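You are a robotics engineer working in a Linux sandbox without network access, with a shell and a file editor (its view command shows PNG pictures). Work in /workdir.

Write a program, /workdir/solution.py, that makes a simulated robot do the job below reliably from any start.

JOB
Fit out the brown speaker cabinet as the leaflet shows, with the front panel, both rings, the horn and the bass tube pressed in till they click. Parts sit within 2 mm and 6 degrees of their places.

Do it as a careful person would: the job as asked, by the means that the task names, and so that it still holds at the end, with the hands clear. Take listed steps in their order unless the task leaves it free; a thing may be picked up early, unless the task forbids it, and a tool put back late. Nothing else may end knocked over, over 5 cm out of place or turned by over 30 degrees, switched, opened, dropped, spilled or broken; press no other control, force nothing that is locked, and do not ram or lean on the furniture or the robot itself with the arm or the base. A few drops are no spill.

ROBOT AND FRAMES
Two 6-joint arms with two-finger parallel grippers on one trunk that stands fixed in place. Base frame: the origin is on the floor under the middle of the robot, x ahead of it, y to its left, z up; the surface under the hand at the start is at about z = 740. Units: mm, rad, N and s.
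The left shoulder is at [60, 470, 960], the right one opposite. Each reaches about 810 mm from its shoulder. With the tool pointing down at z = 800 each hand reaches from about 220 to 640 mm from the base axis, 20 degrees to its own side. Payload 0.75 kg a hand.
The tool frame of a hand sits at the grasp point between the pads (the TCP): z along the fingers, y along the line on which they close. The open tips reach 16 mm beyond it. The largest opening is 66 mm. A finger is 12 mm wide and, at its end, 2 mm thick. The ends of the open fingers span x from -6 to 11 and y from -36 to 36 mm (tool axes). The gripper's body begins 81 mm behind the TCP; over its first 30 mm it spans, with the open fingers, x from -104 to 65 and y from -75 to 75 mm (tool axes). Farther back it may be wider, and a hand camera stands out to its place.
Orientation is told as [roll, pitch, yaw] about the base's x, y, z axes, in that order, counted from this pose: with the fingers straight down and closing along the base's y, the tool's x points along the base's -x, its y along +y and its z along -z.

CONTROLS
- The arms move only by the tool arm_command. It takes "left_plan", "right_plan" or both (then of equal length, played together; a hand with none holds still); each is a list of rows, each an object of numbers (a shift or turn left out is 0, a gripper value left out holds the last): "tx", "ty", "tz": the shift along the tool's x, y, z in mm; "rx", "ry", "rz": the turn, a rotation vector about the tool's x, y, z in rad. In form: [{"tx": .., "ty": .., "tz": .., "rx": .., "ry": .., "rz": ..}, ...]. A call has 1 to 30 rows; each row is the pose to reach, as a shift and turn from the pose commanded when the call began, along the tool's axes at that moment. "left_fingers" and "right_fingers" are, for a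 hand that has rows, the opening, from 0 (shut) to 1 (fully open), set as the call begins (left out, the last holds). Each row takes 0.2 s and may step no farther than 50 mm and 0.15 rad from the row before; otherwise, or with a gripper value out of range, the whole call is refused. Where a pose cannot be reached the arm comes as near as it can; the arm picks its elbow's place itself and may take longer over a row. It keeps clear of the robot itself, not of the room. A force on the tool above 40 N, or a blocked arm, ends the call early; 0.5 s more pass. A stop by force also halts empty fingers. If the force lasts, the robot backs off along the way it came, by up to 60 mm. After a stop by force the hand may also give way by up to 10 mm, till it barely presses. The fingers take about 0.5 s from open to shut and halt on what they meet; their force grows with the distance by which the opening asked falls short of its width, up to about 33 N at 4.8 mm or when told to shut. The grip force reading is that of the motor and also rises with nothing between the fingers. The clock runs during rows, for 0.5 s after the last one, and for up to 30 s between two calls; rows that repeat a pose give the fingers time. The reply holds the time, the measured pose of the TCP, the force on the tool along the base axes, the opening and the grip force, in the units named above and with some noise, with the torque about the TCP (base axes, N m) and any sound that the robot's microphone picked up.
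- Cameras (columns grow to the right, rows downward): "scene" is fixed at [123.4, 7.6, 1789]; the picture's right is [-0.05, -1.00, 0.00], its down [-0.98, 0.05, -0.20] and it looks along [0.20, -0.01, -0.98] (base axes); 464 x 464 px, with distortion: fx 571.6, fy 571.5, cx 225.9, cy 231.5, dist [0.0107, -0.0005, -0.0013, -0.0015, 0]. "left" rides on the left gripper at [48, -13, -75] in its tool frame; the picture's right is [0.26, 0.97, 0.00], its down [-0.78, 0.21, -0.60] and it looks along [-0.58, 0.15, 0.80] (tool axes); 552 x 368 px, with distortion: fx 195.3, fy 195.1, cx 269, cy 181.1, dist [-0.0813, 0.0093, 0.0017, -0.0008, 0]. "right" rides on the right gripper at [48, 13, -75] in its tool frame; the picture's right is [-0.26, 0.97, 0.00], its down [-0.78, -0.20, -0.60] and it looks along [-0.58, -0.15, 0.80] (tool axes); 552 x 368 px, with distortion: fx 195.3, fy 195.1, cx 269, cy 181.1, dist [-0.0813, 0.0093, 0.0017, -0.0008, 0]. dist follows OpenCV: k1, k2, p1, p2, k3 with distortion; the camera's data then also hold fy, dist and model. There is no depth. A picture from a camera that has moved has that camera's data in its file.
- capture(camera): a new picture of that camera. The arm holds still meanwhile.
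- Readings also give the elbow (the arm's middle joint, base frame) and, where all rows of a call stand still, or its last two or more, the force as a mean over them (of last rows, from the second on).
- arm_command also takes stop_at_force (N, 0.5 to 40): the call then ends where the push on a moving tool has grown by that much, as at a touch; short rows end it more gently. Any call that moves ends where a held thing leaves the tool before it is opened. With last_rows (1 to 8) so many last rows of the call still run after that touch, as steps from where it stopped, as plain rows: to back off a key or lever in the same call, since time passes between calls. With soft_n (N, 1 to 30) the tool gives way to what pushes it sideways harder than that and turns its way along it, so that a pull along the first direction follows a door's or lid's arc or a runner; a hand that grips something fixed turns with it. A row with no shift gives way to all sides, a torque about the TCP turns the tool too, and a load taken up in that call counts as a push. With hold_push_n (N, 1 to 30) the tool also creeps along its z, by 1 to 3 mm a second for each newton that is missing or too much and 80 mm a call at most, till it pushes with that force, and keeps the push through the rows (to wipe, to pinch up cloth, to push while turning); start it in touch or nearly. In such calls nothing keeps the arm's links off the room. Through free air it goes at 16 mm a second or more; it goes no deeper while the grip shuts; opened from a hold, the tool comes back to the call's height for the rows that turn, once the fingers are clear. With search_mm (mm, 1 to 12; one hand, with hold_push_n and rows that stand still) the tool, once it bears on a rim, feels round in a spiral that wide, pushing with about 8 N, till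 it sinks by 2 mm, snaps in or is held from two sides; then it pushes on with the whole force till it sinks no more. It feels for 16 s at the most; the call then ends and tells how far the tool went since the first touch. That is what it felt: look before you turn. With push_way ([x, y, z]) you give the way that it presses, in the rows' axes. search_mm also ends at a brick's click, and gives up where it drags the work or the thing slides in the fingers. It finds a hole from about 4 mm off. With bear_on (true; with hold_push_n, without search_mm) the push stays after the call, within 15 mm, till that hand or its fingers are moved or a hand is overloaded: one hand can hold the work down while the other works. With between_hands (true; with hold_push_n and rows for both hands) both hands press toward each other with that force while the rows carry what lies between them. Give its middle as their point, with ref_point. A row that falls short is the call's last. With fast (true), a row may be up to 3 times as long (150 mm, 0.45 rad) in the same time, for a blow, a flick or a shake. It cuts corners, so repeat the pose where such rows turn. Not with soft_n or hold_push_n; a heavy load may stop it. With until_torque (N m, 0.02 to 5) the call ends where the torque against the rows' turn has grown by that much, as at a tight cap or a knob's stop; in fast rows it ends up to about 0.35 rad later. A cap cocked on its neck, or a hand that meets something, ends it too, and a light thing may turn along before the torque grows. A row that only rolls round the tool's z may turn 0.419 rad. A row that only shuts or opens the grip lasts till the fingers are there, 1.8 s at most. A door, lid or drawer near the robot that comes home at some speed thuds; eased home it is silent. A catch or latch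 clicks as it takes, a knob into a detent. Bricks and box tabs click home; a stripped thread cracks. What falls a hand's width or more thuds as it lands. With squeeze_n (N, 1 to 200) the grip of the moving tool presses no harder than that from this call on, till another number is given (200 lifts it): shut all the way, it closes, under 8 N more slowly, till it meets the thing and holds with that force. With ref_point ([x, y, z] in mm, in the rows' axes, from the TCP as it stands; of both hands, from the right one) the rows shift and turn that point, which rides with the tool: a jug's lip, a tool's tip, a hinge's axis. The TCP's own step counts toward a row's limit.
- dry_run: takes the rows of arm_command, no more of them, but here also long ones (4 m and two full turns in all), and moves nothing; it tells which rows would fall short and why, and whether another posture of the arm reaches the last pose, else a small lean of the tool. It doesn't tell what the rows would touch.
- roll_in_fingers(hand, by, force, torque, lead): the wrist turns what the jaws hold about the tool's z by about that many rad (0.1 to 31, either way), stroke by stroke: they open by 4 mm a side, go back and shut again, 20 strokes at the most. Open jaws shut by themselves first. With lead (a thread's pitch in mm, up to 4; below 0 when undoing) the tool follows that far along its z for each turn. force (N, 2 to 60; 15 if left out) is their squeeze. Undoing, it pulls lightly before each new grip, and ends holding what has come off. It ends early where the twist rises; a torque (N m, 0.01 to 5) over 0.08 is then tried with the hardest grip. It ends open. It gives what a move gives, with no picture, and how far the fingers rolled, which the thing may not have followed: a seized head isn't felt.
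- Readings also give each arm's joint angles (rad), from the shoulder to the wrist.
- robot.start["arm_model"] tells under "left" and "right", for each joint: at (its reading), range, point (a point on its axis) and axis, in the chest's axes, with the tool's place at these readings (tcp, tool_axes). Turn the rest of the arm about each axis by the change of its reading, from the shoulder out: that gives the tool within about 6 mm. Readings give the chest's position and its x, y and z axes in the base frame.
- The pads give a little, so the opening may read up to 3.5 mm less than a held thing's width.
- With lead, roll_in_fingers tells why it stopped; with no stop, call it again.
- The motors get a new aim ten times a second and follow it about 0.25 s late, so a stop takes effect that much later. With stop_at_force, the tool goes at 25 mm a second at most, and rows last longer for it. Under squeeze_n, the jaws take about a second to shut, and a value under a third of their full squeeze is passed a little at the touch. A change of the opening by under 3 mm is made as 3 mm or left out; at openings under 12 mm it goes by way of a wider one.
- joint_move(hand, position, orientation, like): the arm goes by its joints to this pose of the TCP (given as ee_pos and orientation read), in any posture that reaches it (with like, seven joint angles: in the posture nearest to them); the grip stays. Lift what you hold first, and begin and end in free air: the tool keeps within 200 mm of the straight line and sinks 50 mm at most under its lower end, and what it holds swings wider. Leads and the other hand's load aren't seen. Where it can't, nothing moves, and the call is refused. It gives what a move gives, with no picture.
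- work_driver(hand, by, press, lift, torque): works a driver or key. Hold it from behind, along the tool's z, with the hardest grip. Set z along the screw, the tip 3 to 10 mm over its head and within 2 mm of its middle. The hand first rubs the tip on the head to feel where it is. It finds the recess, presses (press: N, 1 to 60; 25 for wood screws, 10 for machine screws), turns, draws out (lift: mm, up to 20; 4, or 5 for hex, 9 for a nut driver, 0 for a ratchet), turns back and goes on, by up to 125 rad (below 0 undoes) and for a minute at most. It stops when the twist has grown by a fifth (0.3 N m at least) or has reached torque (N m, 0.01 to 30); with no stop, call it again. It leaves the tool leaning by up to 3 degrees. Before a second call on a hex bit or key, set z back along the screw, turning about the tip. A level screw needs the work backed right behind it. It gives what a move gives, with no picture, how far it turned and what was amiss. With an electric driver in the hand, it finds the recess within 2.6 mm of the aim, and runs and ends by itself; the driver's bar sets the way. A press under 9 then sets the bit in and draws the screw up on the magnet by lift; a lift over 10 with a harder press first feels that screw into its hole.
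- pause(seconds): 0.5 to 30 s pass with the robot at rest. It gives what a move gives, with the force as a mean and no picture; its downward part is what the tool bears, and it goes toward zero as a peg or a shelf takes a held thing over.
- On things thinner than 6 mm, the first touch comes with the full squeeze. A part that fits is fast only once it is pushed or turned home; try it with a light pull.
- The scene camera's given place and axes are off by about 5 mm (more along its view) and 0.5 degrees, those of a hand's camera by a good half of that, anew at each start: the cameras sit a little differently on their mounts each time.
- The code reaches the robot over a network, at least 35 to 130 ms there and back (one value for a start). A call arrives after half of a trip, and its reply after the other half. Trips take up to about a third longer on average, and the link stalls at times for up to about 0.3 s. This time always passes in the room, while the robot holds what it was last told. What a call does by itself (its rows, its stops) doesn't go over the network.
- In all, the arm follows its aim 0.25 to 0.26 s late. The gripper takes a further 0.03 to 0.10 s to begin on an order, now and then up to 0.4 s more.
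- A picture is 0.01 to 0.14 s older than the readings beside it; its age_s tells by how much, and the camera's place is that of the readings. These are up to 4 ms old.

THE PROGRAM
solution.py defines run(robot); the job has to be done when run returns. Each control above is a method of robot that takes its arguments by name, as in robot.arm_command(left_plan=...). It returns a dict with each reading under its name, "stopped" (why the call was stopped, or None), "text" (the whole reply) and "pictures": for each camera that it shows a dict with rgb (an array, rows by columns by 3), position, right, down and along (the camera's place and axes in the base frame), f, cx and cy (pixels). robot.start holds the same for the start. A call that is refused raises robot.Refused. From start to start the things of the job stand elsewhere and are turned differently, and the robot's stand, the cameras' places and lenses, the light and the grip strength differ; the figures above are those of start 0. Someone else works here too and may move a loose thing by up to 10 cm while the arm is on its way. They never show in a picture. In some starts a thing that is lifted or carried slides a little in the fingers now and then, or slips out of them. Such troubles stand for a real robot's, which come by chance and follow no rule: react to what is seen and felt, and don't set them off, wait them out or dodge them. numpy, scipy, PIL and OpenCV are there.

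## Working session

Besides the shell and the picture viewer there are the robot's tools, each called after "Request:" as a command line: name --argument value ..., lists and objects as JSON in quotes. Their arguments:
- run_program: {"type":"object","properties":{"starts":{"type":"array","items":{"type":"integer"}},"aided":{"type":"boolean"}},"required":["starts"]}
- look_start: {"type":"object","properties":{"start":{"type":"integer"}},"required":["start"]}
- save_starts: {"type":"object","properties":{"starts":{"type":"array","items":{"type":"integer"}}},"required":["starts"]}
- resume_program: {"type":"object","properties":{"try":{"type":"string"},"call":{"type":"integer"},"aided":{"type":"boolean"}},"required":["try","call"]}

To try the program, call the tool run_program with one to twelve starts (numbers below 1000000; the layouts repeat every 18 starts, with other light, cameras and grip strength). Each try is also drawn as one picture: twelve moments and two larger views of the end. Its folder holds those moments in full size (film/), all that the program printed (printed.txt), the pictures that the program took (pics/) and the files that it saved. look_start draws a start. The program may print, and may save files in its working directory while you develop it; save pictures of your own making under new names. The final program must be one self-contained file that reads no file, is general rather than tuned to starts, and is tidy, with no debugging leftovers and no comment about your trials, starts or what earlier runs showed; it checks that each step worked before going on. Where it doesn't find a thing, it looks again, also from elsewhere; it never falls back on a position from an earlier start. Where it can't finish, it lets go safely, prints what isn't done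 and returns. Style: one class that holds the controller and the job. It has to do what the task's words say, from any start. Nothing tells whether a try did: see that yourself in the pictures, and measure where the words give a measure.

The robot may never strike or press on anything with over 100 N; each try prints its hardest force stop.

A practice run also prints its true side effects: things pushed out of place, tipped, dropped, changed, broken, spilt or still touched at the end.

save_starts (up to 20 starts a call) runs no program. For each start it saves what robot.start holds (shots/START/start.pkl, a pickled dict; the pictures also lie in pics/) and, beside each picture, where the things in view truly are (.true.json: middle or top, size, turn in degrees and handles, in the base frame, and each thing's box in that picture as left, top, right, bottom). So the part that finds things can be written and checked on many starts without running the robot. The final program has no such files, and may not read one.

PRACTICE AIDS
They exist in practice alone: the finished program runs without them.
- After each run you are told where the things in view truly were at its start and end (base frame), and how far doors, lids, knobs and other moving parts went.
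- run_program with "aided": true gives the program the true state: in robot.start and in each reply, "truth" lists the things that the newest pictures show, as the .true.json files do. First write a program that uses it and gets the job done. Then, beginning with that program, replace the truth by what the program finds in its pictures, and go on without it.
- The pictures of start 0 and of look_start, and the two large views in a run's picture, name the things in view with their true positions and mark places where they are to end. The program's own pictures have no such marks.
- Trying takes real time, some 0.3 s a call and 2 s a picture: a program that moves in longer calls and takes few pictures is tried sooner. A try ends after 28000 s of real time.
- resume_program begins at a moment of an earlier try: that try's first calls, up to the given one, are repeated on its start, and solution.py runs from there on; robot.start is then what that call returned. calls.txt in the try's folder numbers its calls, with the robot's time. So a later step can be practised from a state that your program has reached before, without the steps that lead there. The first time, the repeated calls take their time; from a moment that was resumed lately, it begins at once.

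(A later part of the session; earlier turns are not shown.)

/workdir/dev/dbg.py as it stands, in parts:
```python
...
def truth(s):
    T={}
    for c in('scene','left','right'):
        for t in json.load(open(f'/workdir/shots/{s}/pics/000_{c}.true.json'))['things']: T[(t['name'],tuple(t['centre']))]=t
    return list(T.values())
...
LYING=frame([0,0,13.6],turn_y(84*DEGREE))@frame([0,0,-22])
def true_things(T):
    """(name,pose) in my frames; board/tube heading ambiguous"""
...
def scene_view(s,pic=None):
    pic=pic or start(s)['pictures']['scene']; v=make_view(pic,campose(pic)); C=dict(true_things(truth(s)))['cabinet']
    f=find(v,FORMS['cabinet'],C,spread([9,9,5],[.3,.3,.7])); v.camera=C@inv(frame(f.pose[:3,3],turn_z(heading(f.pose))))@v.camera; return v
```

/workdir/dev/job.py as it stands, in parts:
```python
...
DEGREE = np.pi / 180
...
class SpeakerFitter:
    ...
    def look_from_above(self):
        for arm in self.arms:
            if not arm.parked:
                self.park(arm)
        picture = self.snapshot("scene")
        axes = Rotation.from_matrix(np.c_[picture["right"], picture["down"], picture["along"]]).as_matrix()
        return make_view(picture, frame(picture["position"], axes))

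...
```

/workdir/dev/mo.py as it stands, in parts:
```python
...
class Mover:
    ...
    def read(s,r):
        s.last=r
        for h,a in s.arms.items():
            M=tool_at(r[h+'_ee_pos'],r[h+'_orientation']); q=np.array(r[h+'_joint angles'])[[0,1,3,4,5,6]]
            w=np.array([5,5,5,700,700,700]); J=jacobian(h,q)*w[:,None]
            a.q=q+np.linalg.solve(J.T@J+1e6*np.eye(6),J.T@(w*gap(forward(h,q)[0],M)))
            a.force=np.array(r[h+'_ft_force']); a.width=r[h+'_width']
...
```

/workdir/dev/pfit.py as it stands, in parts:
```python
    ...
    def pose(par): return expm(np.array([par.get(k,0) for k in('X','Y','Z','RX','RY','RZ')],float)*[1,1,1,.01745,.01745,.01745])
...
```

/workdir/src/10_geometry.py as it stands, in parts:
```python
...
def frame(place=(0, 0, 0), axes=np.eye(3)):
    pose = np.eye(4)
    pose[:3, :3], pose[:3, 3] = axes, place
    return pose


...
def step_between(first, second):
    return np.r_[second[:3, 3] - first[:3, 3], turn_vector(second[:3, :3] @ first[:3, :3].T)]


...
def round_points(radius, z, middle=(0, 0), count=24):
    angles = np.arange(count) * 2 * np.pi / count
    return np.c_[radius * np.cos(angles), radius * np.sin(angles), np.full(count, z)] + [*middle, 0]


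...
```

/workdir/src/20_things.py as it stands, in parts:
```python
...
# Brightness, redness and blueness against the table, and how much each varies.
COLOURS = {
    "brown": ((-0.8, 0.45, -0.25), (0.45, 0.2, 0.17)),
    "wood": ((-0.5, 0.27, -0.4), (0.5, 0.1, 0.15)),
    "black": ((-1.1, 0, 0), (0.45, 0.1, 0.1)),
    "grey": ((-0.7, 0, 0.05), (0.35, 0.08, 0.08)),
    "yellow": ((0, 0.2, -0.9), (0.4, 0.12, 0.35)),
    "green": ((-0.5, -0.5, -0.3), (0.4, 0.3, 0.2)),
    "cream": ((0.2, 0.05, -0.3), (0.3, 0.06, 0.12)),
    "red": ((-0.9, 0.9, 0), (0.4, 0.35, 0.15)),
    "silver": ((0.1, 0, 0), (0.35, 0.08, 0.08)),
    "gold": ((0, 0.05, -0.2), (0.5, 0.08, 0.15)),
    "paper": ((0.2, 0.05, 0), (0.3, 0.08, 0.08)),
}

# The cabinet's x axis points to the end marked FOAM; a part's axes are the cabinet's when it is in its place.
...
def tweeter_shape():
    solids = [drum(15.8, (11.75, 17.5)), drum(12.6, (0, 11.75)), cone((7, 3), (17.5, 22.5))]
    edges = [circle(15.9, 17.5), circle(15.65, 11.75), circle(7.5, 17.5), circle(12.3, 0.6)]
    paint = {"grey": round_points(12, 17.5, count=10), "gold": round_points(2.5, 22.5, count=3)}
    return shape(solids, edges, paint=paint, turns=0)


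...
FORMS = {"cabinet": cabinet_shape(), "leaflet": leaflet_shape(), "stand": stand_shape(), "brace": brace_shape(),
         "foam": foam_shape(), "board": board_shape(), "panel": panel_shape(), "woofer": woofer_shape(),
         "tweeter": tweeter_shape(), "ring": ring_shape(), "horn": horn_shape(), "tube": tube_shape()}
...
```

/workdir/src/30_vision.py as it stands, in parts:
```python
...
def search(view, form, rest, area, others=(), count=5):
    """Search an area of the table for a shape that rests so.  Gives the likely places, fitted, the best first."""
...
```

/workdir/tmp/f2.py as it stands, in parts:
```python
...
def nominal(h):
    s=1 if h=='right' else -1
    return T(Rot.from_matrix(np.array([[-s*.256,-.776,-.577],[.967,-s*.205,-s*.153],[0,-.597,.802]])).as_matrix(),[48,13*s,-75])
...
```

```bash
cd /workdir; cat src/40_motion.py src/50_sight.py; cat dev/build.sh; cat dev/dbg.py
```

```text
# ---------------------------------------------------------------- the robot at work


class Trouble(Exception):
    """A step did not work."""


class SpeakerFitter:
    """Controls both arms and does the job with them."""

    def __init__(self, robot):
        self.robot = robot
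        self.arms = [Record(hand=hand, nominal=make_rig(hand), rig=make_rig(hand), load=None, parked=False,
                            sag=np.zeros(6), play=JOINT_PLAY.copy(), view=make_view(robot.start["pictures"][hand], None),
                            friction_doubt=np.tile(np.diag([0.012, 0.003]) ** 2, (3, 1, 1)))
                     for hand in ("right", "left")]
        self.cabinet, self.leaflet = thing("cabinet"), thing("leaflet")
        self.things = [self.cabinet]
        self.clicks = 0
        self.note(robot.start)

    # ------------------------------------------------------------ moving

    def note(self, reply):
        """Take over a reply's readings.  The joint angles are rounded, so the TCP's place sharpens them."""
        self.reply = reply
        for arm in self.arms:
            joints = np.array(reply[arm.hand + "_joint angles"])[[0, 1, 3, 4, 5, 6]]
            axes = Rotation.from_euler("xyz", reply[arm.hand + "_orientation"]).as_matrix() @ STRAIGHT_DOWN
            miss = step_between(forward(arm.nominal, joints), frame(reply[arm.hand + "_ee_pos"], axes))
            weights = np.repeat([5e-3, 0.7], 3)
            slopes = jacobian(arm.nominal, joints) * weights[:, None]
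            arm.joints = joints + np.linalg.solve(slopes.T @ slopes + np.eye(6), slopes.T @ (weights * miss))
            arm.force = np.array(reply[arm.hand + "_ft_force"])
            arm.opening = reply[arm.hand + "_width"]

    def tool(self, arm):
        return forward(arm.rig, arm.joints)

    def take_control(self, arm):
        """Rows count from the commanded pose, which no reading tells, so command a known one."""
        arm.command = drawn_in(arm.nominal, shifted(forward(arm.nominal, arm.joints), 5 * Z), 0)
        angles = Rotation.from_matrix(arm.command[:3, :3] @ STRAIGHT_DOWN).as_euler("xyz")
        try:
            self.note(self.robot.joint_move(hand=arm.hand, position=arm.command[:3, 3].tolist(),
                                            orientation=angles.tolist(), like=self.reply[arm.hand + "_joint angles"]))
        except self.robot.Refused:
            arm.command = forward(arm.nominal, arm.joints + arm.sag)
        arm.aim = inverse(arm.nominal, arm.command)
        arm.sag[:3] = (arm.aim - arm.joints)[:3]

    def send(self, arm, aims, **options):
        """Give the motors these aims, one after the other.  Tells whether nothing stopped them."""
        poses, last = [], arm.aim
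        for aim in aims:
            step = step_between(forward(arm.nominal, last), forward(arm.nominal, aim))
            count = int(max(norm(step[:3]) / 42, norm(step[3:]) / 0.13)) + 1
            poses += [forward(arm.nominal, between) for between in np.linspace(last, aim, count + 1)[1:]]
            last = aim
        for first in range(0, len(poses), 22):
            steps = [step_between(np.eye(4), inv(arm.command) @ pose) for pose in poses[first:first + 22]]
            rows = [dict(zip(("tx", "ty", "tz", "rx", "ry", "rz"), step.tolist())) for step in steps]
            self.note(self.robot.arm_command(**{arm.hand + "_plan": rows}, **options))
            self.clicks += "click" in self.reply["text"]
            arm.command = forward(arm.nominal, arm.joints) if self.reply["stopped"] else poses[first + len(rows) - 1]
            arm.aim = inverse(arm.nominal, arm.command)
            if "out of reach" in self.reply["text"]:
                self.take_control(arm)
                return False
            if self.reply["stopped"]:
                return False
        return True

    def learn_friction(self, arm, wanted, ways, travelled):
        """Correct each big joint's sag and play by how far it fell short in free air."""
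        for joint in np.nonzero(ways[:3])[0]:
            doubt = arm.friction_doubt[joint] + np.diag([0.02 * travelled + 4e-4, 2e-4]) ** 2
            share = np.array([1, ways[joint]])
            gain = doubt @ share / (share @ doubt @ share + 0.0016**2)
            change = gain * np.clip((wanted - arm.joints)[joint], -0.02, 0.02)
            arm.sag[joint] += change[0]
            arm.play[joint] = np.clip(arm.play[joint] + change[1], 0.002, 0.02)
            arm.friction_doubt[joint] = doubt - np.outer(gain, share @ doubt)

    def follow(self, arm, path, **options):
        """Go along joint angles, aiming ahead by what gravity and friction hold back."""
        start, ways, aims = arm.joints, np.zeros(6), []
        for before, joints in zip([start, *path], path):
            ways = np.where(np.abs(joints - before) > 1e-5, np.sign(joints - before), ways)
            aims.append(joints + arm.sag + arm.play * ways)
        if not self.send(arm, aims + [aims[-1], aims[-1] - arm.play * ways * [1, 1, 1, 0, 0, 0]], **options):
            raise Trouble(f"the {arm.hand} arm was stopped on its way")
        self.learn_friction(arm, path[-1], ways, norm((path[-1] - start)[1:3]))

    def glide(self, arm, goal, pace=20, **options):
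        self.follow(arm, straight_path(arm.rig, self.tool(arm), goal, pace), **options)

    def inch(self, arm, goal, point=(0, 0, 0), free=True):
        """One small move that puts a point of the tool where the goal has it.

        The wrist sticks and slips, so it moves only where it is well off; the big joints do the rest.
        """
        joints, point = arm.joints, np.array(point)
        change = inverse(arm.rig, goal) - joints
        change[3:] *= np.abs(change[3:]) > 0.013
        levers = jacobian(arm.rig, joints, point)[:3, :3]
        change[:3] += np.linalg.solve(levers, carry(goal, point) - carry(forward(arm.rig, joints + change), point))
        change[:3] *= np.abs(change[:3]) * norm(levers, axis=0) > 0.2
        ways = np.sign(change)
        aim = arm.joints + change + arm.sag + arm.play * ways
        aim[3:] = np.where(ways[3:], aim[3:], arm.aim[3:])
        if self.send(arm, [aim]) and free:
            self.learn_friction(arm, joints + change, ways, 0)

    def settle(self, arm, goal, point=(0, 0, 0), tolerance=0.5):
        for _ in range(5):
            miss = step_between(self.tool(arm) @ frame(point), goal @ frame(point))
            if norm(miss[:3]) < tolerance and norm(miss[3:]) < 0.02:
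                break
            self.inch(arm, goal, point)

    def set_fingers(self, arm, opening, squeeze=200):
        self.send(arm, [arm.aim], squeeze_n=squeeze, **{arm.hand + "_fingers": min(opening / FULL_OPENING, 1.0)})

    # ------------------------------------------------------------ keeping clear

    def room_for(self, points, ignore=()):
        """How far points stay from the table, the robot's stand, the leaflets and all things but those to ignore."""
        room = min(points[:, 2].min() - TABLE, (points - STAND_CORNER)[:, ::2].max(1).min(), AMPLE)
        for other in self.things:
            if other.pose is not None and not any(other is ignored for ignored in ignore):
                room = min(room, gap(other.form, other.pose, points))
        return min(room, self.room_at_back(points))

    def room_at_back(self, points):
        """The leaflet and those of the next jobs stand in a row, with gaps only where a part lies."""
        if self.leaflet.pose is None:
            return AMPLE
        local = carry(inv(self.leaflet.pose), points)
        in_front = -carry(frame(axes=turn_y(-LEAFLET_LEAN)), local)[:, 0]
        for other in self.things:
            if other.pose is not None:
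                depth, across, _ = carry(inv(self.leaflet.pose), other.pose[:3, 3])
                if depth > -50 and abs(across) > LEAFLET_WIDTH / 2:
                    aside = np.minimum(np.abs(local[:, 1]) - LEAFLET_WIDTH / 2, 70 - np.abs(local[:, 1] - across))
                    in_front = np.maximum(in_front, np.minimum(aside, depth + 80 - local[:, 0]))
        return in_front.min()

    def room_in_flight(self, arm, tool):
        """The room around a hand and its load, with low things allowed for that nobody has looked at."""
        points = [carry(tool, points) for points in hand_points(round(arm.opening))]
        if arm.load:
            points.append(carry(tool @ arm.grip, arm.load.form.corners))
        points = np.vstack(points)
        return min(self.room_for(points, [arm.load]), points[:, 2].min() - TABLE - CLUTTER + AMPLE / 2)

    def routes(self, arm, goal):
        """Ways to the goal, the lowest first: each is a list of legs."""
        start, rig = self.tool(arm), arm.rig
        top = max(start[2, 3], goal[2, 3])
        for rise, draw_in in product((0, 20, 45, 80, 130), (0, 60, 140)):
            ends = [shifted(pose, (top + rise - pose[2, 3]) * Z) for pose in (start, goal)]
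            ends = [drawn_in(rig, pose, draw_in) for pose in ends]
            yield [straight_path(rig, start, ends[0]), joint_path(rig, *ends), straight_path(rig, ends[1], goal)]

    def travel(self, arm, goal):
        """Go to a pose through free air.  The way may be tight only near ends that are tight."""
        for other in self.arms:
            if other is not arm and not other.parked:
                self.park(other)
        arm.parked = False
        self.go_round(arm, goal)

    def go_round(self, arm, goal):
        ends = [(pose[:3, 3], self.room_in_flight(arm, pose) - 1.5) for pose in (self.tool(arm), goal)]
        for route in self.routes(arm, goal):
            path = sum(route, [])
            tools = (forward(arm.rig, joints) for joints in path)
            if all(self.room_in_flight(arm, tool) >= min(18, *(room + 0.15 * norm(tool[:3, 3] - place)
                                                               for place, room in ends)) for tool in tools):
                return self.follow(arm, path)
        raise Trouble(f"the {arm.hand} arm has no free way")

    def park(self, arm):
        """Bring a hand to its own side, out of the other's way and of the scene camera's view."""
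        side = np.sign(arm.rig.shoulder[1])
        self.go_round(arm, frame([270, 590 * side, 980], turn_z(0.3 * side) @ STRAIGHT_DOWN))
        arm.parked = True

    # ------------------------------------------------------------ looking

    def snapshot(self, camera):
        return self.robot.capture(camera=camera)["pictures"][camera]

    def from_pose(self, arm, view, tool, opening):
        """A view as a hand's camera has it with the tool at this pose."""
        blockers = [(finger_shape(round(opening, 1), arm.hand), tool)]
        return Record(**{**vars(view), "camera": tool @ arm.rig.mount, "blockers": blockers})

    def look(self, arm):
        return self.from_pose(arm, make_view(self.snapshot(arm.hand), None), self.tool(arm), arm.opening)

    def look_from_above(self):
        for arm in self.arms:
            if not arm.parked:
                self.park(arm)
        picture = self.snapshot("scene")
        axes = Rotation.from_matrix(np.c_[picture["right"], picture["down"], picture["along"]]).as_matrix()
        return make_view(picture, frame(picture["position"], axes))

    def viewpoints(self, arm, point, distances, room, tilts=(0, 0.25, 0.5, 0.75)):
        """Free poses in reach from which a hand's camera sees a point, clear of the fingers."""
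        outward = np.arctan2(*(point - arm.rig.shoulder)[1::-1])
        for away, tilt, lean, spin in product(distances, tilts, (0, -0.4, 0.4), (0, -0.6, 0.6, -1.2, 1.2)):
            axes = turn_z(outward) @ turn(lean * X) @ turn_y(-tilt) @ turn_z(spin) @ STRAIGHT_DOWN
            tool = frame(point - axes @ (arm.rig.mount[:3, 3] + away * unit(np.array([-0.2, 0, 1]))), axes)
            if joint_margin(arm.rig, inverse(arm.rig, tool)) > 0.08:
                points = carry(tool, np.vstack(hand_points(FULL_OPENING)))
                if self.room_for(points - (room - 20) * Z) > 20 and points[:, 2].min() > TABLE + CLUTTER + room:
                    yield tool

    def calibrate(self, arm):
        """Find an arm's errors from views of the cabinet and the fingertips."""
        cabinet, rim = self.cabinet.pose, spots((-116, 116), (-38, 38), RIM + 1, (9, 3))
        poses = [pose for pose in self.viewpoints(arm, carry(cabinet, RIM * Z), (170, 220, 280, 350, 430), 45)
                 if in_sight(self.from_pose(arm, arm.view, pose, FULL_OPENING), self.cabinet.form, cabinet, rim, ()).mean() > 0.8]
        shots = []
        for pose in most_telling(arm.hand, poses, cabinet, 6):
            self.travel(arm, pose)
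            shots.append(Record(joints=arm.joints, view=make_view(self.snapshot(arm.hand), np.eye(4))))
        rig, agreeing = solve_calibration(arm.hand, shots, arm.opening, cabinet)
        if agreeing < 5:
            raise Trouble(f"the {arm.hand} camera's views of the cabinet don't agree")
        arm.rig = rig

#!/bin/sh
cd /workdir; cat src/[0-9]*.py > dev/job.py
import pickle,json,glob,time
from job import *
np.set_printoptions(precision=2,suppress=True,linewidth=200)
def campose(c): return frame(c['position'],Rotation.from_matrix(np.c_[c['right'],c['down'],c['along']]).as_matrix())
def toolof(r,h): return frame(r[h+'_ee_pos'],Rotation.from_euler('xyz',r[h+'_orientation']).as_matrix()@STRAIGHT_DOWN)
def overlay(view,items,size=560,pad=14,whole=False):
    """items: (form,pose,others)"""
    D=[]
    for form,pose,others in items:
        e,p=features(view,form,pose,others); D.append(project(view,carry(pose,e[:,:3]))[0])
    A=np.vstack(D)
    if whole or not len(A): lo=np.zeros(2); hi=np.array(view.image.shape[1::-1])
    else: lo=A.min(0)-pad;hi=A.max(0)+pad
    sc=size/max(hi-lo); M=np.array([[sc,0,-lo[0]*sc],[0,sc,-lo[1]*sc]])
    im=cv2.warpAffine((255*np.clip(view.image[:,:,::-1]/235.,0,1)**.7).astype(np.uint8),M,(size,size),flags=cv2.INTER_CUBIC)
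    for d,col in zip(D,[(0,255,0),(255,0,255),(255,255,0),(0,0,255),(0,160,255)]*9):
        for u in d: cv2.circle(im,tuple(np.round((u-lo)*sc*16).astype(int)),12,col,-1,cv2.LINE_AA,4)
    return im
def label(im,t): cv2.putText(im,t,(4,14),0,.45,(0,0,0),3); cv2.putText(im,t,(4,14),0,.45,(0,255,255),1); return im
def sheet(ims,cols,f='/workdir/tmp/a.png'):
    ims=list(ims)
    while len(ims)%cols: ims.append(np.zeros_like(ims[0]))
    cv2.imwrite(f,np.vstack([np.hstack(ims[i:i+cols]) for i in range(0,len(ims),cols)]))
def truth(s):
    T={}
    for c in('scene','left','right'):
        for t in json.load(open(f'/workdir/shots/{s}/pics/000_{c}.true.json'))['things']: T[(t['name'],tuple(t['centre']))]=t
    return list(T.values())
def start(s): return pickle.load(open(f'/workdir/shots/{s}/start.pkl','rb'))
class Spy:
    """logs every call"""
    def __init__(s,robot): s._r=robot; s.start=robot.start; s.Refused=robot.Refused; s.calls=[]
    def __getattr__(s,name):
        def f(**kw):
            try: r=getattr(s._r,name)(**kw)
            except s.Refused as e: print('REFUSED',name,e); s.calls.append((name,kw,dict(text=str(e)))); raise
            s.calls.append((name,kw,{k:v for k,v in r.items() if k!='pictures'}))
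            if name in('arm_command','joint_move'):
                x=[l for l in r['text'].split('\n') if not l.startswith(('left_','right_','clock','chest','left joints','right joints'))]
                if x or r['stopped']: print(f"[{len(s.calls)}]",r['stopped'] or '',' | '.join(x)[:300])
            return r
        return f
LYING=frame([0,0,13.6],turn_y(84*DEGREE))@frame([0,0,-22])
def true_things(T):
    """(name,pose) in my frames; board/tube heading ambiguous"""
    out=[]
    for t in T:
        n=t['name']; key={'brown speaker cabinet':'cabinet','green crossover board':'board','foam block':'foam','cabinet brace':'brace','woofer':'woofer','tweeter':'tweeter','grey front panel':'panel','silver trim ring':'ring','red tweeter horn':'horn','black bass tube':'tube','speaker leaflet':'leaflet','brace stand':'stand'}.get(n)
        if not key: continue
        P=frame([*t['centre'][:2],740],turn_z((t['yaw']+90)*DEGREE))
        if key=='brace': P=shifted(P,5*Z)
        if key=='leaflet': P=P@frame([-64.6,0,0])
        if key=='tube': P=P@frame(axes=turn_z(np.pi))@LYING
        out.append((key,P))
    return out
def scene_view(s,pic=None):
    pic=pic or start(s)['pictures']['scene']; v=make_view(pic,campose(pic)); C=dict(true_things(truth(s)))['cabinet']
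    f=find(v,FORMS['cabinet'],C,spread([9,9,5],[.3,.3,.7])); v.camera=C@inv(frame(f.pose[:3,3],turn_z(heading(f.pose))))@v.camera; return v
```

View /workdir/start0/pics/000_scene.png

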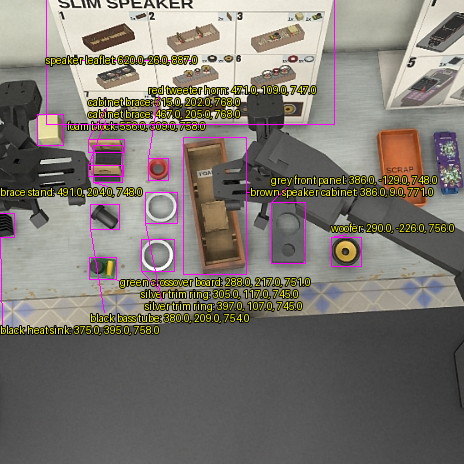

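```bash
cd /workdir; cat solution.py | head -80; cat dev/meas.py | head -40; python - <<'E'
import sys; sys.path.insert(0,'dev')
from dbg import *
for t in truth(0): print({k:v for k,v in t.items() if k!='box'})
E
```

```text
import sys,os,pickle; sys.path.insert(0,'/workdir/dev')
from dbg import *
class Dev(SpeakerFitter):
    shots=[]; tag=''
    def snapshot(s,cam):
        p=super().snapshot(cam); arm=s.arms[cam=='left']; s.shots.append(dict(tag=s.tag,hand=cam,pic=p,joints=arm.joints,opening=arm.opening)); return p
def run(robot):
    k=int(os.getcwd().split('start')[-1])%18; T=truth(k); d=Dev(Spy(robot))
    for t in T:
        P=frame([*t['centre'][:2],740],turn_z(t['yaw']*DEGREE)); a,b,c=t['size']
        if 'speaker cab' in t['name']: d.cabinet.pose=C0=P@frame(axes=turn_z(np.pi/2))
        elif 'speaker leaf' in t['name']: d.leaflet.pose=P@frame(axes=turn_z(np.pi/2))@frame([-63,0,0])
        else:
            if 'tube' in t['name']: a=b=46
            d.things.append(Record(name=t['name'],pose=P,form=shape([block((-a/2,a/2),(-b/2,b/2),(0,t['foot_top_z'][1]-740))])))
    try:
        for arm in d.arms: d.take_control(arm)
        v=d.look_from_above(); f=search(v,FORMS['cabinet'],frame(),((230,700),(-500,400)),count=2)[0]; off=(C0-f.pose)[:3,3]
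        for arm in d.arms:
            d.tag='cal'
            for attempt in range(3):
                try: d.calibrate(arm); break
                except Trouble as e:
                    print(e); f=search(d.look_from_above(),FORMS['cabinet'],frame(),((230,700),(-500,400)),count=2)[0]; d.cabinet.pose=frame([*(f.pose[:3,3]+off)[:2],740],turn_z(heading(f.pose)))
            print(arm.hand,'offsets',arm.rig.offsets/DEGREE,'mount',step_between(arm.nominal.mount,arm.rig.mount)*[1,1,1,57,57,57],arm.rig.shoulder)
            done=set()
            for t in d.things[1:]:
                n=t.name.split()[-1]
                if n in done or n in('tray','sink','fuse') or (t.pose[1,3]>0)!=(arm.hand=='left'): continue
                done.add(n); d.tag=n
                for pt in ([carry(t.pose,np.array([0,v,12.])) for v in(-70,70)] if n=='panel' else [carry(t.pose,t.form.high*Z*.6)]):
                    C=[]
                    for away,tilt,lean,spin in product((100,115,135,160),(0,.4,.8,1.0),(0,-.5,.5,-.9,.9),(0,-.8,.8,-1.5,1.5)):
                        out=np.arctan2(*(pt-arm.rig.shoulder)[1::-1]); A=turn_z(out)@turn(lean*X)@turn_y(-tilt)@turn_z(spin)@STRAIGHT_DOWN
                        M=frame(pt-A@(arm.rig.mount[:3,3]+away*unit(np.array([-.25,0,1]))),A)
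                        if joint_margin(arm.rig,inverse(arm.rig,M))<.1: continue
                        f,b=[carry(M,p) for p in hand_points(66)]
                        if d.room_for(f)>14 and d.room_for(b)>20 and b[:,2].min()>782 and f[:,2].min()>765: C.append((away,M,unit(carry(M,arm.rig.mount[:3,3])-pt)))
                    ch=[]
                    for i in range(min(len(C),5 if n=='panel' else 8)):
                        ch.append(max(C,key=lambda c:min([norm(c[2]-o[2]) for o in ch]+[1])-.005*c[0]-.1*c[2][2]))
                    for c in sorted(ch,key=lambda c:inverse(arm.rig,c[1])[5]):
                        try: d.travel(arm,c[1])
                        except Trouble as e: print(n,e); continue
                        d.snapshot(arm.hand)
                    print(n,len(C),end='; ')
        d.look_from_above()
    finally:
        pickle.dump(dict(shots=d.shots,rig={a.hand:a.rig for a in d.arms},cabinet=d.cabinet.pose),open('log.pkl','wb'))
from dbg import *
def views(run='016_start3'):
    L=pickle.load(open(f'/workdir/runs/{run}/log.pkl','rb')); out=[]
    for s in L['shots']:
        if s['hand']=='scene': continue
        rig=L['rig'][s['hand']]; tool=forward(rig,s['joints']); v=make_view(s['pic'],tool@rig.mount,[(finger_shape(round(s['opening'],1),s['hand']),tool)]); v.tag=s['tag']; v.hand=s['hand']; v.rgb=s['pic']['rgb']; out.append(v)
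    return out
def crop(v,pt,r,size=400,dots=()):
    """re-render as an upright pinhole view centred on pt"""
    eye=v.camera[:3,3]; w=unit(pt-eye); u=unit(np.cross(w,Z)); d=np.cross(w,u); g=np.linspace(-r,r,size)
    P=pt+g[None,:,None]*u+g[:,None,None]*d
    im=cv2.remap(v.image[:,:,::-1].copy(),project(v,P)[0].astype(np.float32),None,cv2.INTER_CUBIC)
    im=(255*np.clip(im/225.,0,1)**.6).astype(np.uint8)
    for D,col in zip(dots,[(0,255,0),(255,0,255),(255,255,0)]*5):
        Q=D-eye; Q=Q*norm(pt-eye)/(Q@w)[:,None]; 
        for x,y in np.c_[Q@u,Q@d]: cv2.circle(im,(int((x+r)/(2*r)*(size-1)*16),int((y+r)/(2*r)*(size-1)*16)),10,col,-1,cv2.LINE_AA,4)
    return label(im,'%d deg %d'%(np.arcsin(-w[2])/DEGREE,norm(pt-eye)))
POS=dict(woofer=(380,-250,16,34),tweeter=(289,-254,12,24),board=(363,205,10,36),block=(299,267,18,40),brace=(485,229,28,48),ring=(295,81,5,36),horn=(468,134,7,27),tube=(295,178,14,32),stand=(508,232,14,55),panel=(395,-135,8,110))
def mfit(V,model,par,pose0,fixed=(),others=(),reaches=(3,2,1.5,1.5),show=None,vsd=.25):
    par=dict(X=0,Y=0,Z=0,RX=0,RY=0,RZ=0)|par; names=[k for k in par if k not in fixed]; x0=np.array([par[k] for k in names],float); sh=np.zeros((len(V),3))
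    par={k:v+(0 if k in fixed else .013+.003*i) for i,(k,v) in enumerate(par.items())}
    pose=lambda p: nudged(pose0,np.array([p[k] for k in('X','Y','Z','RX','RY','RZ')])*[1,1,1,DEGREE,DEGREE,DEGREE])
    def out(p,eye):
        s,e,r=model(Record(**p))[:3]; return Record(edges=e,rods=r)
    for reach in reaches:
        A=[];b=[];N=[];dots=[]; form=shape(*model(Record(**par))[:3])
        for i,v in enumerate(V):
            P=shifted(pose(par),sh[i]); eye=carry(inv(P),v.camera[:3,3]); E,num=outline(form,eye); ok=in_sight(v,form,P,E[:,:3],others); k=np.nonzero(ok)[0]
            px,_,n=project_edges(v,carry(P,E[k,:3]),E[k,3:]@P[:3,:3].T); D=px[:,None]-px
            cr=((norm(D,axis=2)<5)&(np.abs((D*n).sum(2))<1.8)&(num[k][:,None]>num[k])&(np.abs(n@n.T)>.8)).any(1) if len(k) else np.zeros(0,bool)
            k,px,n=k[~cr],px[~cr],n[~cr]; dots.append(carry(P,E[k,:3]))
            if len(k)<3: continue
            d,f=edge_offsets(v,px,n,reach); k,px,n,d=k[f],px[f],n[f],d[f]; J=np.zeros((len(k),len(names)+3*len(V)))
            for j,q in enumerate(names):
                p2=dict(par); p2[q]+=1e-3; E2=outline(out(p2,eye),eye)[0]
                if len(E2)!=len(E): p2[q]-=2e-3; E2=2*E-outline(out(p2,eye),eye)[0]; p2=par
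                J[:,j]=((project(v,carry(shifted(pose(p2),sh[i]),E2[k,:3]))[0]-px)*n).sum(1)/1e-3
            for j in range(3): J[:,len(names)+3*i+j]=((project(v,carry(P,E[k,:3])+.01*np.eye(3)[j])[0]-px)*n).sum(1)/.01
            A.append(J);b.append(d);N.append(num[k])
        A=np.vstack(A);b=np.concatenate(b);N=np.concatenate(N);x=np.zeros(A.shape[1]); cur=np.r_[np.array([par[k] for k in names])-x0,sh.ravel()]; pr=np.r_[[.05]*len(names),[1/vsd**2]*sh.size]
{'name': 'brown speaker cabinet', 'centre': [386.0, 9.0, 771.0], 'size': [76.0, 232.0, 62.0], 'yaw': -84.0, 'tilt': 0, 'foot_top_z': [740.0, 802.0]}
{'name': 'green crossover board', 'centre': [288.0, 217.0, 751.0], 'size': [36.0, 46.0, 22.0], 'yaw': -8.0, 'tilt': 0, 'foot_top_z': [740.0, 762.0]}
{'name': 'foam block', 'centre': [556.0, 309.0, 758.0], 'size': [48.0, 38.0, 36.0], 'yaw': 2.0, 'tilt': 0, 'foot_top_z': [740.0, 776.0]}
{'name': 'cabinet brace', 'centre': [467.0, 205.0, 768.0], 'size': [59.0, 6.0, 47.0], 'yaw': -94.0, 'tilt': 0, 'foot_top_z': [745.0, 792.0]}
{'name': 'cabinet brace', 'centre': [515.0, 202.0, 768.0], 'size': [59.0, 6.0, 47.0], 'yaw': -94.0, 'tilt': 0, 'foot_top_z': [745.0, 792.0]}
{'name': 'woofer', 'centre': [290.0, -226.0, 756.0], 'size': [52.0, 52.0, 31.0], 'yaw': -108.0, 'tilt': 0, 'foot_top_z': [740.0, 771.0]}
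{'name': 'woofer', 'centre': [402.0, -222.0, 756.0], 'size': [52.0, 52.0, 31.0], 'yaw': 99.0, 'tilt': 0, 'foot_top_z': [740.0, 771.0]}
{'name': 'tweeter', 'centre': [311.0, -343.0, 752.0], 'size': [32.0, 32.0, 23.0], 'yaw': -127.0, 'tilt': 0, 'foot_top_z': [740.0, 763.0]}
{'name': 'grey front panel', 'centre': [386.0, -129.0, 748.0], 'size': [59.0, 215.0, 16.0], 'yaw': -94.0, 'tilt': 0, 'foot_top_z': [740.0, 756.0]}
{'name': 'silver trim ring', 'centre': [305.0, 117.0, 745.0], 'size': [59.0, 57.0, 10.0], 'yaw': -148.0, 'tilt': 0, 'foot_top_z': [740.0, 750.0]}
{'name': 'silver trim ring', 'centre': [397.0, 107.0, 745.0], 'size': [59.0, 57.0, 10.0], 'yaw': -86.0, 'tilt': 0, 'foot_top_z': [740.0, 750.0]}
{'name': 'red tweeter horn', 'centre': [471.0, 109.0, 747.0], 'size': [39.0, 39.0, 14.0], 'yaw': -95.0, 'tilt': 0, 'foot_top_z': [740.0, 754.0]}
{'name': 'black bass tube', 'centre': [380.0, 209.0, 754.0], 'size': [32.0, 30.0, 44.0], 'yaw': 141.0, 'tilt': 84, 'foot_top_z': [736.0, 771.0]}
{'name': 'speaker leaflet', 'centre': [620.0, 26.0, 887.0], 'size': [420.0, 126.0, 293.0], 'yaw': -93.0, 'tilt': 0, 'foot_top_z': [740.0, 1033.0]}
{'name': 'black heat sink', 'centre': [375.0, 395.0, 758.0], 'size': [26.0, 34.0, 36.0], 'yaw': -82.0, 'tilt': 0, 'foot_top_z': [740.0, 776.0]}
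{'name': 'brace stand', 'centre': [491.0, 204.0, 748.0], 'size': [48.0, 76.0, 16.0], 'yaw': -94.0, 'tilt': 0, 'foot_top_z': [740.0, 756.0]}
```

```bash
cd /workdir; python - <<'E'
import re
s=open('src/20_things.py').read()
a=s.index('COLOURS = {'); b=s.index('}\n',a)+2
s=s[:a]+'''COLOURS = {
    "brown": ((-0.45, 0.27, -0.14), (0.35, 0.1, 0.08)),
    "wood": ((-0.3, 0.18, -0.25), (0.5, 0.06, 0.08)),
    "black": ((-1.0, 0.01, -0.01), (0.36, 0.07, 0.09)),
    "grey": ((-0.53, 0, 0.05), (0.2, 0.05, 0.06)),
    "yellow": ((-0.03, 0.2, -0.8), (0.4, 0.08, 0.25)),
    "green": ((-0.35, -0.42, -0.3), (0.3, 0.16, 0.15)),
    "cream": ((0.27, 0.06, -0.23), (0.22, 0.05, 0.07)),
    "red": ((-0.7, 0.75, -0.02), (0.3, 0.22, 0.1)),
    "silver": ((0.15, 0.01, 0.02), (0.4, 0.05, 0.06)),
    "gold": ((0.1, 0.05, -0.12), (0.3, 0.06, 0.08)),
    "paper": ((0.23, 0.035, -0.01), (0.25, 0.05, 0.06)),
}
'''+s[b:]
s=s.replace('paint = {"grey": round_points(12, 17.5, count=10), "gold"','paint = {"black": round_points(12, 17.5, count=10), "gold"')
open('src/20_things.py','w').write(s)
E
sh dev/build.sh; cat > dev/t_search.py <<'E'
from dbg import *
import sys
for s in map(int,sys.argv[1:]):
    v=scene_view(s); T=true_things(truth(s)); out=[]
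    for n in FORMS:
        if n in('cabinet','brace'): continue
        t0=time.time(); rest=LYING if n=='tube' else frame()
        F=search(v,FORMS[n],rest,((230,850 if n=='leaflet' else 720),(-520,420)),count=5); P=[p for k,p in T if k==n]
        r=[]
        for f in F[:4]:
            d=min(norm(f.pose[:2,3]-p[:2,3]) for p in P); r.append(f"{f.quality:.2f}{'*' if d<8 else ' '}")
        out.append(f"{n} {' '.join(r)} ({time.time()-t0:.1f})")
    print(s,' | '.join(out))
E
cd dev; python t_search.py 0 1 2 3 4 5
```

```text
0 leaflet 0.78  0.72  0.68* 0.55  (1.0) | stand 0.56* 0.47  0.45  0.44  (0.5) | foam 0.88* 0.49* 0.42  0.34  (0.5) | board 0.85* 0.39* 0.35  0.33  (0.9) | panel 0.41* 0.36* 0.34* 0.31  (1.4) | woofer 0.93* 0.27  0.26  0.22  (0.7) | tweeter 0.50  0.50  0.43  0.38  (0.5) | ring 0.96* 0.96* 0.47  0.45  (0.5) | horn 0.91* 0.29  0.27  0.24  (0.6) | tube 0.75* 0.55  0.55  0.55  (0.9)
1 leaflet 0.71  0.38  0.31  0.30  (1.0) | stand 0.54  0.50  0.43  0.43* (0.7) | foam 0.37  0.35  0.31  0.31* (0.6) | board 0.89* 0.89* 0.45  0.37* (0.8) | panel 0.79* 0.50* 0.47  0.40* (1.1) | woofer 0.88* 0.87* 0.26  0.26  (0.7) | tweeter 0.47  0.46  0.38  0.30  (0.5) | ring 0.98* 0.98* 0.37  0.35  (0.5) | horn 0.91* 0.26  0.25  0.21  (0.5) | tube 0.57* 0.54  0.52  0.50  (0.7)
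2 leaflet 0.83  0.76  0.54  0.43* (1.0) | stand 0.58  0.53  0.52  0.48  (0.5) | foam 0.59* 0.40  0.36  0.35  (0.5) | board 0.83* 0.47  0.40* 0.40* (0.8) | panel 0.64* 0.45  0.41* 0.40  (1.1) | woofer 0.96* 0.63* 0.33  0.32  (0.6) | tweeter 0.74* 0.44  0.39  0.37  (0.4) | ring 0.99* 0.99* 0.52  0.44  (0.4) | horn 0.91* 0.28  0.27  0.27  (0.5) | tube 0.61  0.58  0.58  0.52  (0.7)
3 leaflet 0.52  0.38  0.36  0.32  (1.2) | stand 0.50  0.47  0.44  0.38  (0.5) | foam 0.97* 0.61  0.25  0.22  (0.4) | board 0.80* 0.43  0.39  0.36* (0.7) | panel 0.56* 0.46  0.39  0.37  (1.2) | woofer 0.93* 0.33  0.30  0.29  (0.5) | tweeter 0.74* 0.53  0.43  0.37  (0.4) | ring 0.99* 0.98* 0.39  0.38  (0.5) | horn 0.87* 0.38  0.22  0.22  (0.5) | tube 0.75* 0.56  0.54  0.54  (0.7)Traceback (most recent call last):
  File "/workdir/dev/t_search.py", line 11, in <module>
    d=min(norm(f.pose[:2,3]-p[:2,3]) for p in P); r.append(f"{f.quality:.2f}{'*' if d<8 else ' '}")
ValueError: min() iterable argument is empty
```

```bash
cd /workdir; cp solution.py dev/tour.py; python - <<'E'
s=open('solution.py').read()
a=s.index("            done=set()"); b=s.index("        d.look_from_above()\n    finally")
s=s[:a]+s[b:]
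s=s.replace("print(arm.hand,'offsets',arm.rig.offsets/DEGREE,'mount',step_between(arm.nominal.mount,arm.rig.mount)*[1,1,1,57,57,57],arm.rig.shoulder)","print(arm.hand,'ok',d.reply['clock'])")
s=s.replace("f=search(v,FORMS['cabinet'],frame(),((230,700),(-500,400)),count=2)[0]; off=(C0-f.pose)[:3,3]","f=search(v,FORMS['cabinet'],frame(),((230,700),(-500,400)),count=2)[0]; off=(C0-f.pose)[:3,3]; print(off,f.quality)")
open('solution.py','w').write(s)
E
python - <<'E'
import sys; sys.path.insert(0,'/workdir/dev')
from dbg import *
for s in range(18): print(s,len(true_things(truth(s))),end='; ')
E
```

```text
0 15; 1 15; 2 15; 3 15; 4 14; 5 13; 6 13; 7 14; 8 14; 9 13; 10 15; 11 14; 12 13; 13 15; 14 15; 15 15; 16 14; 17 14; 
```

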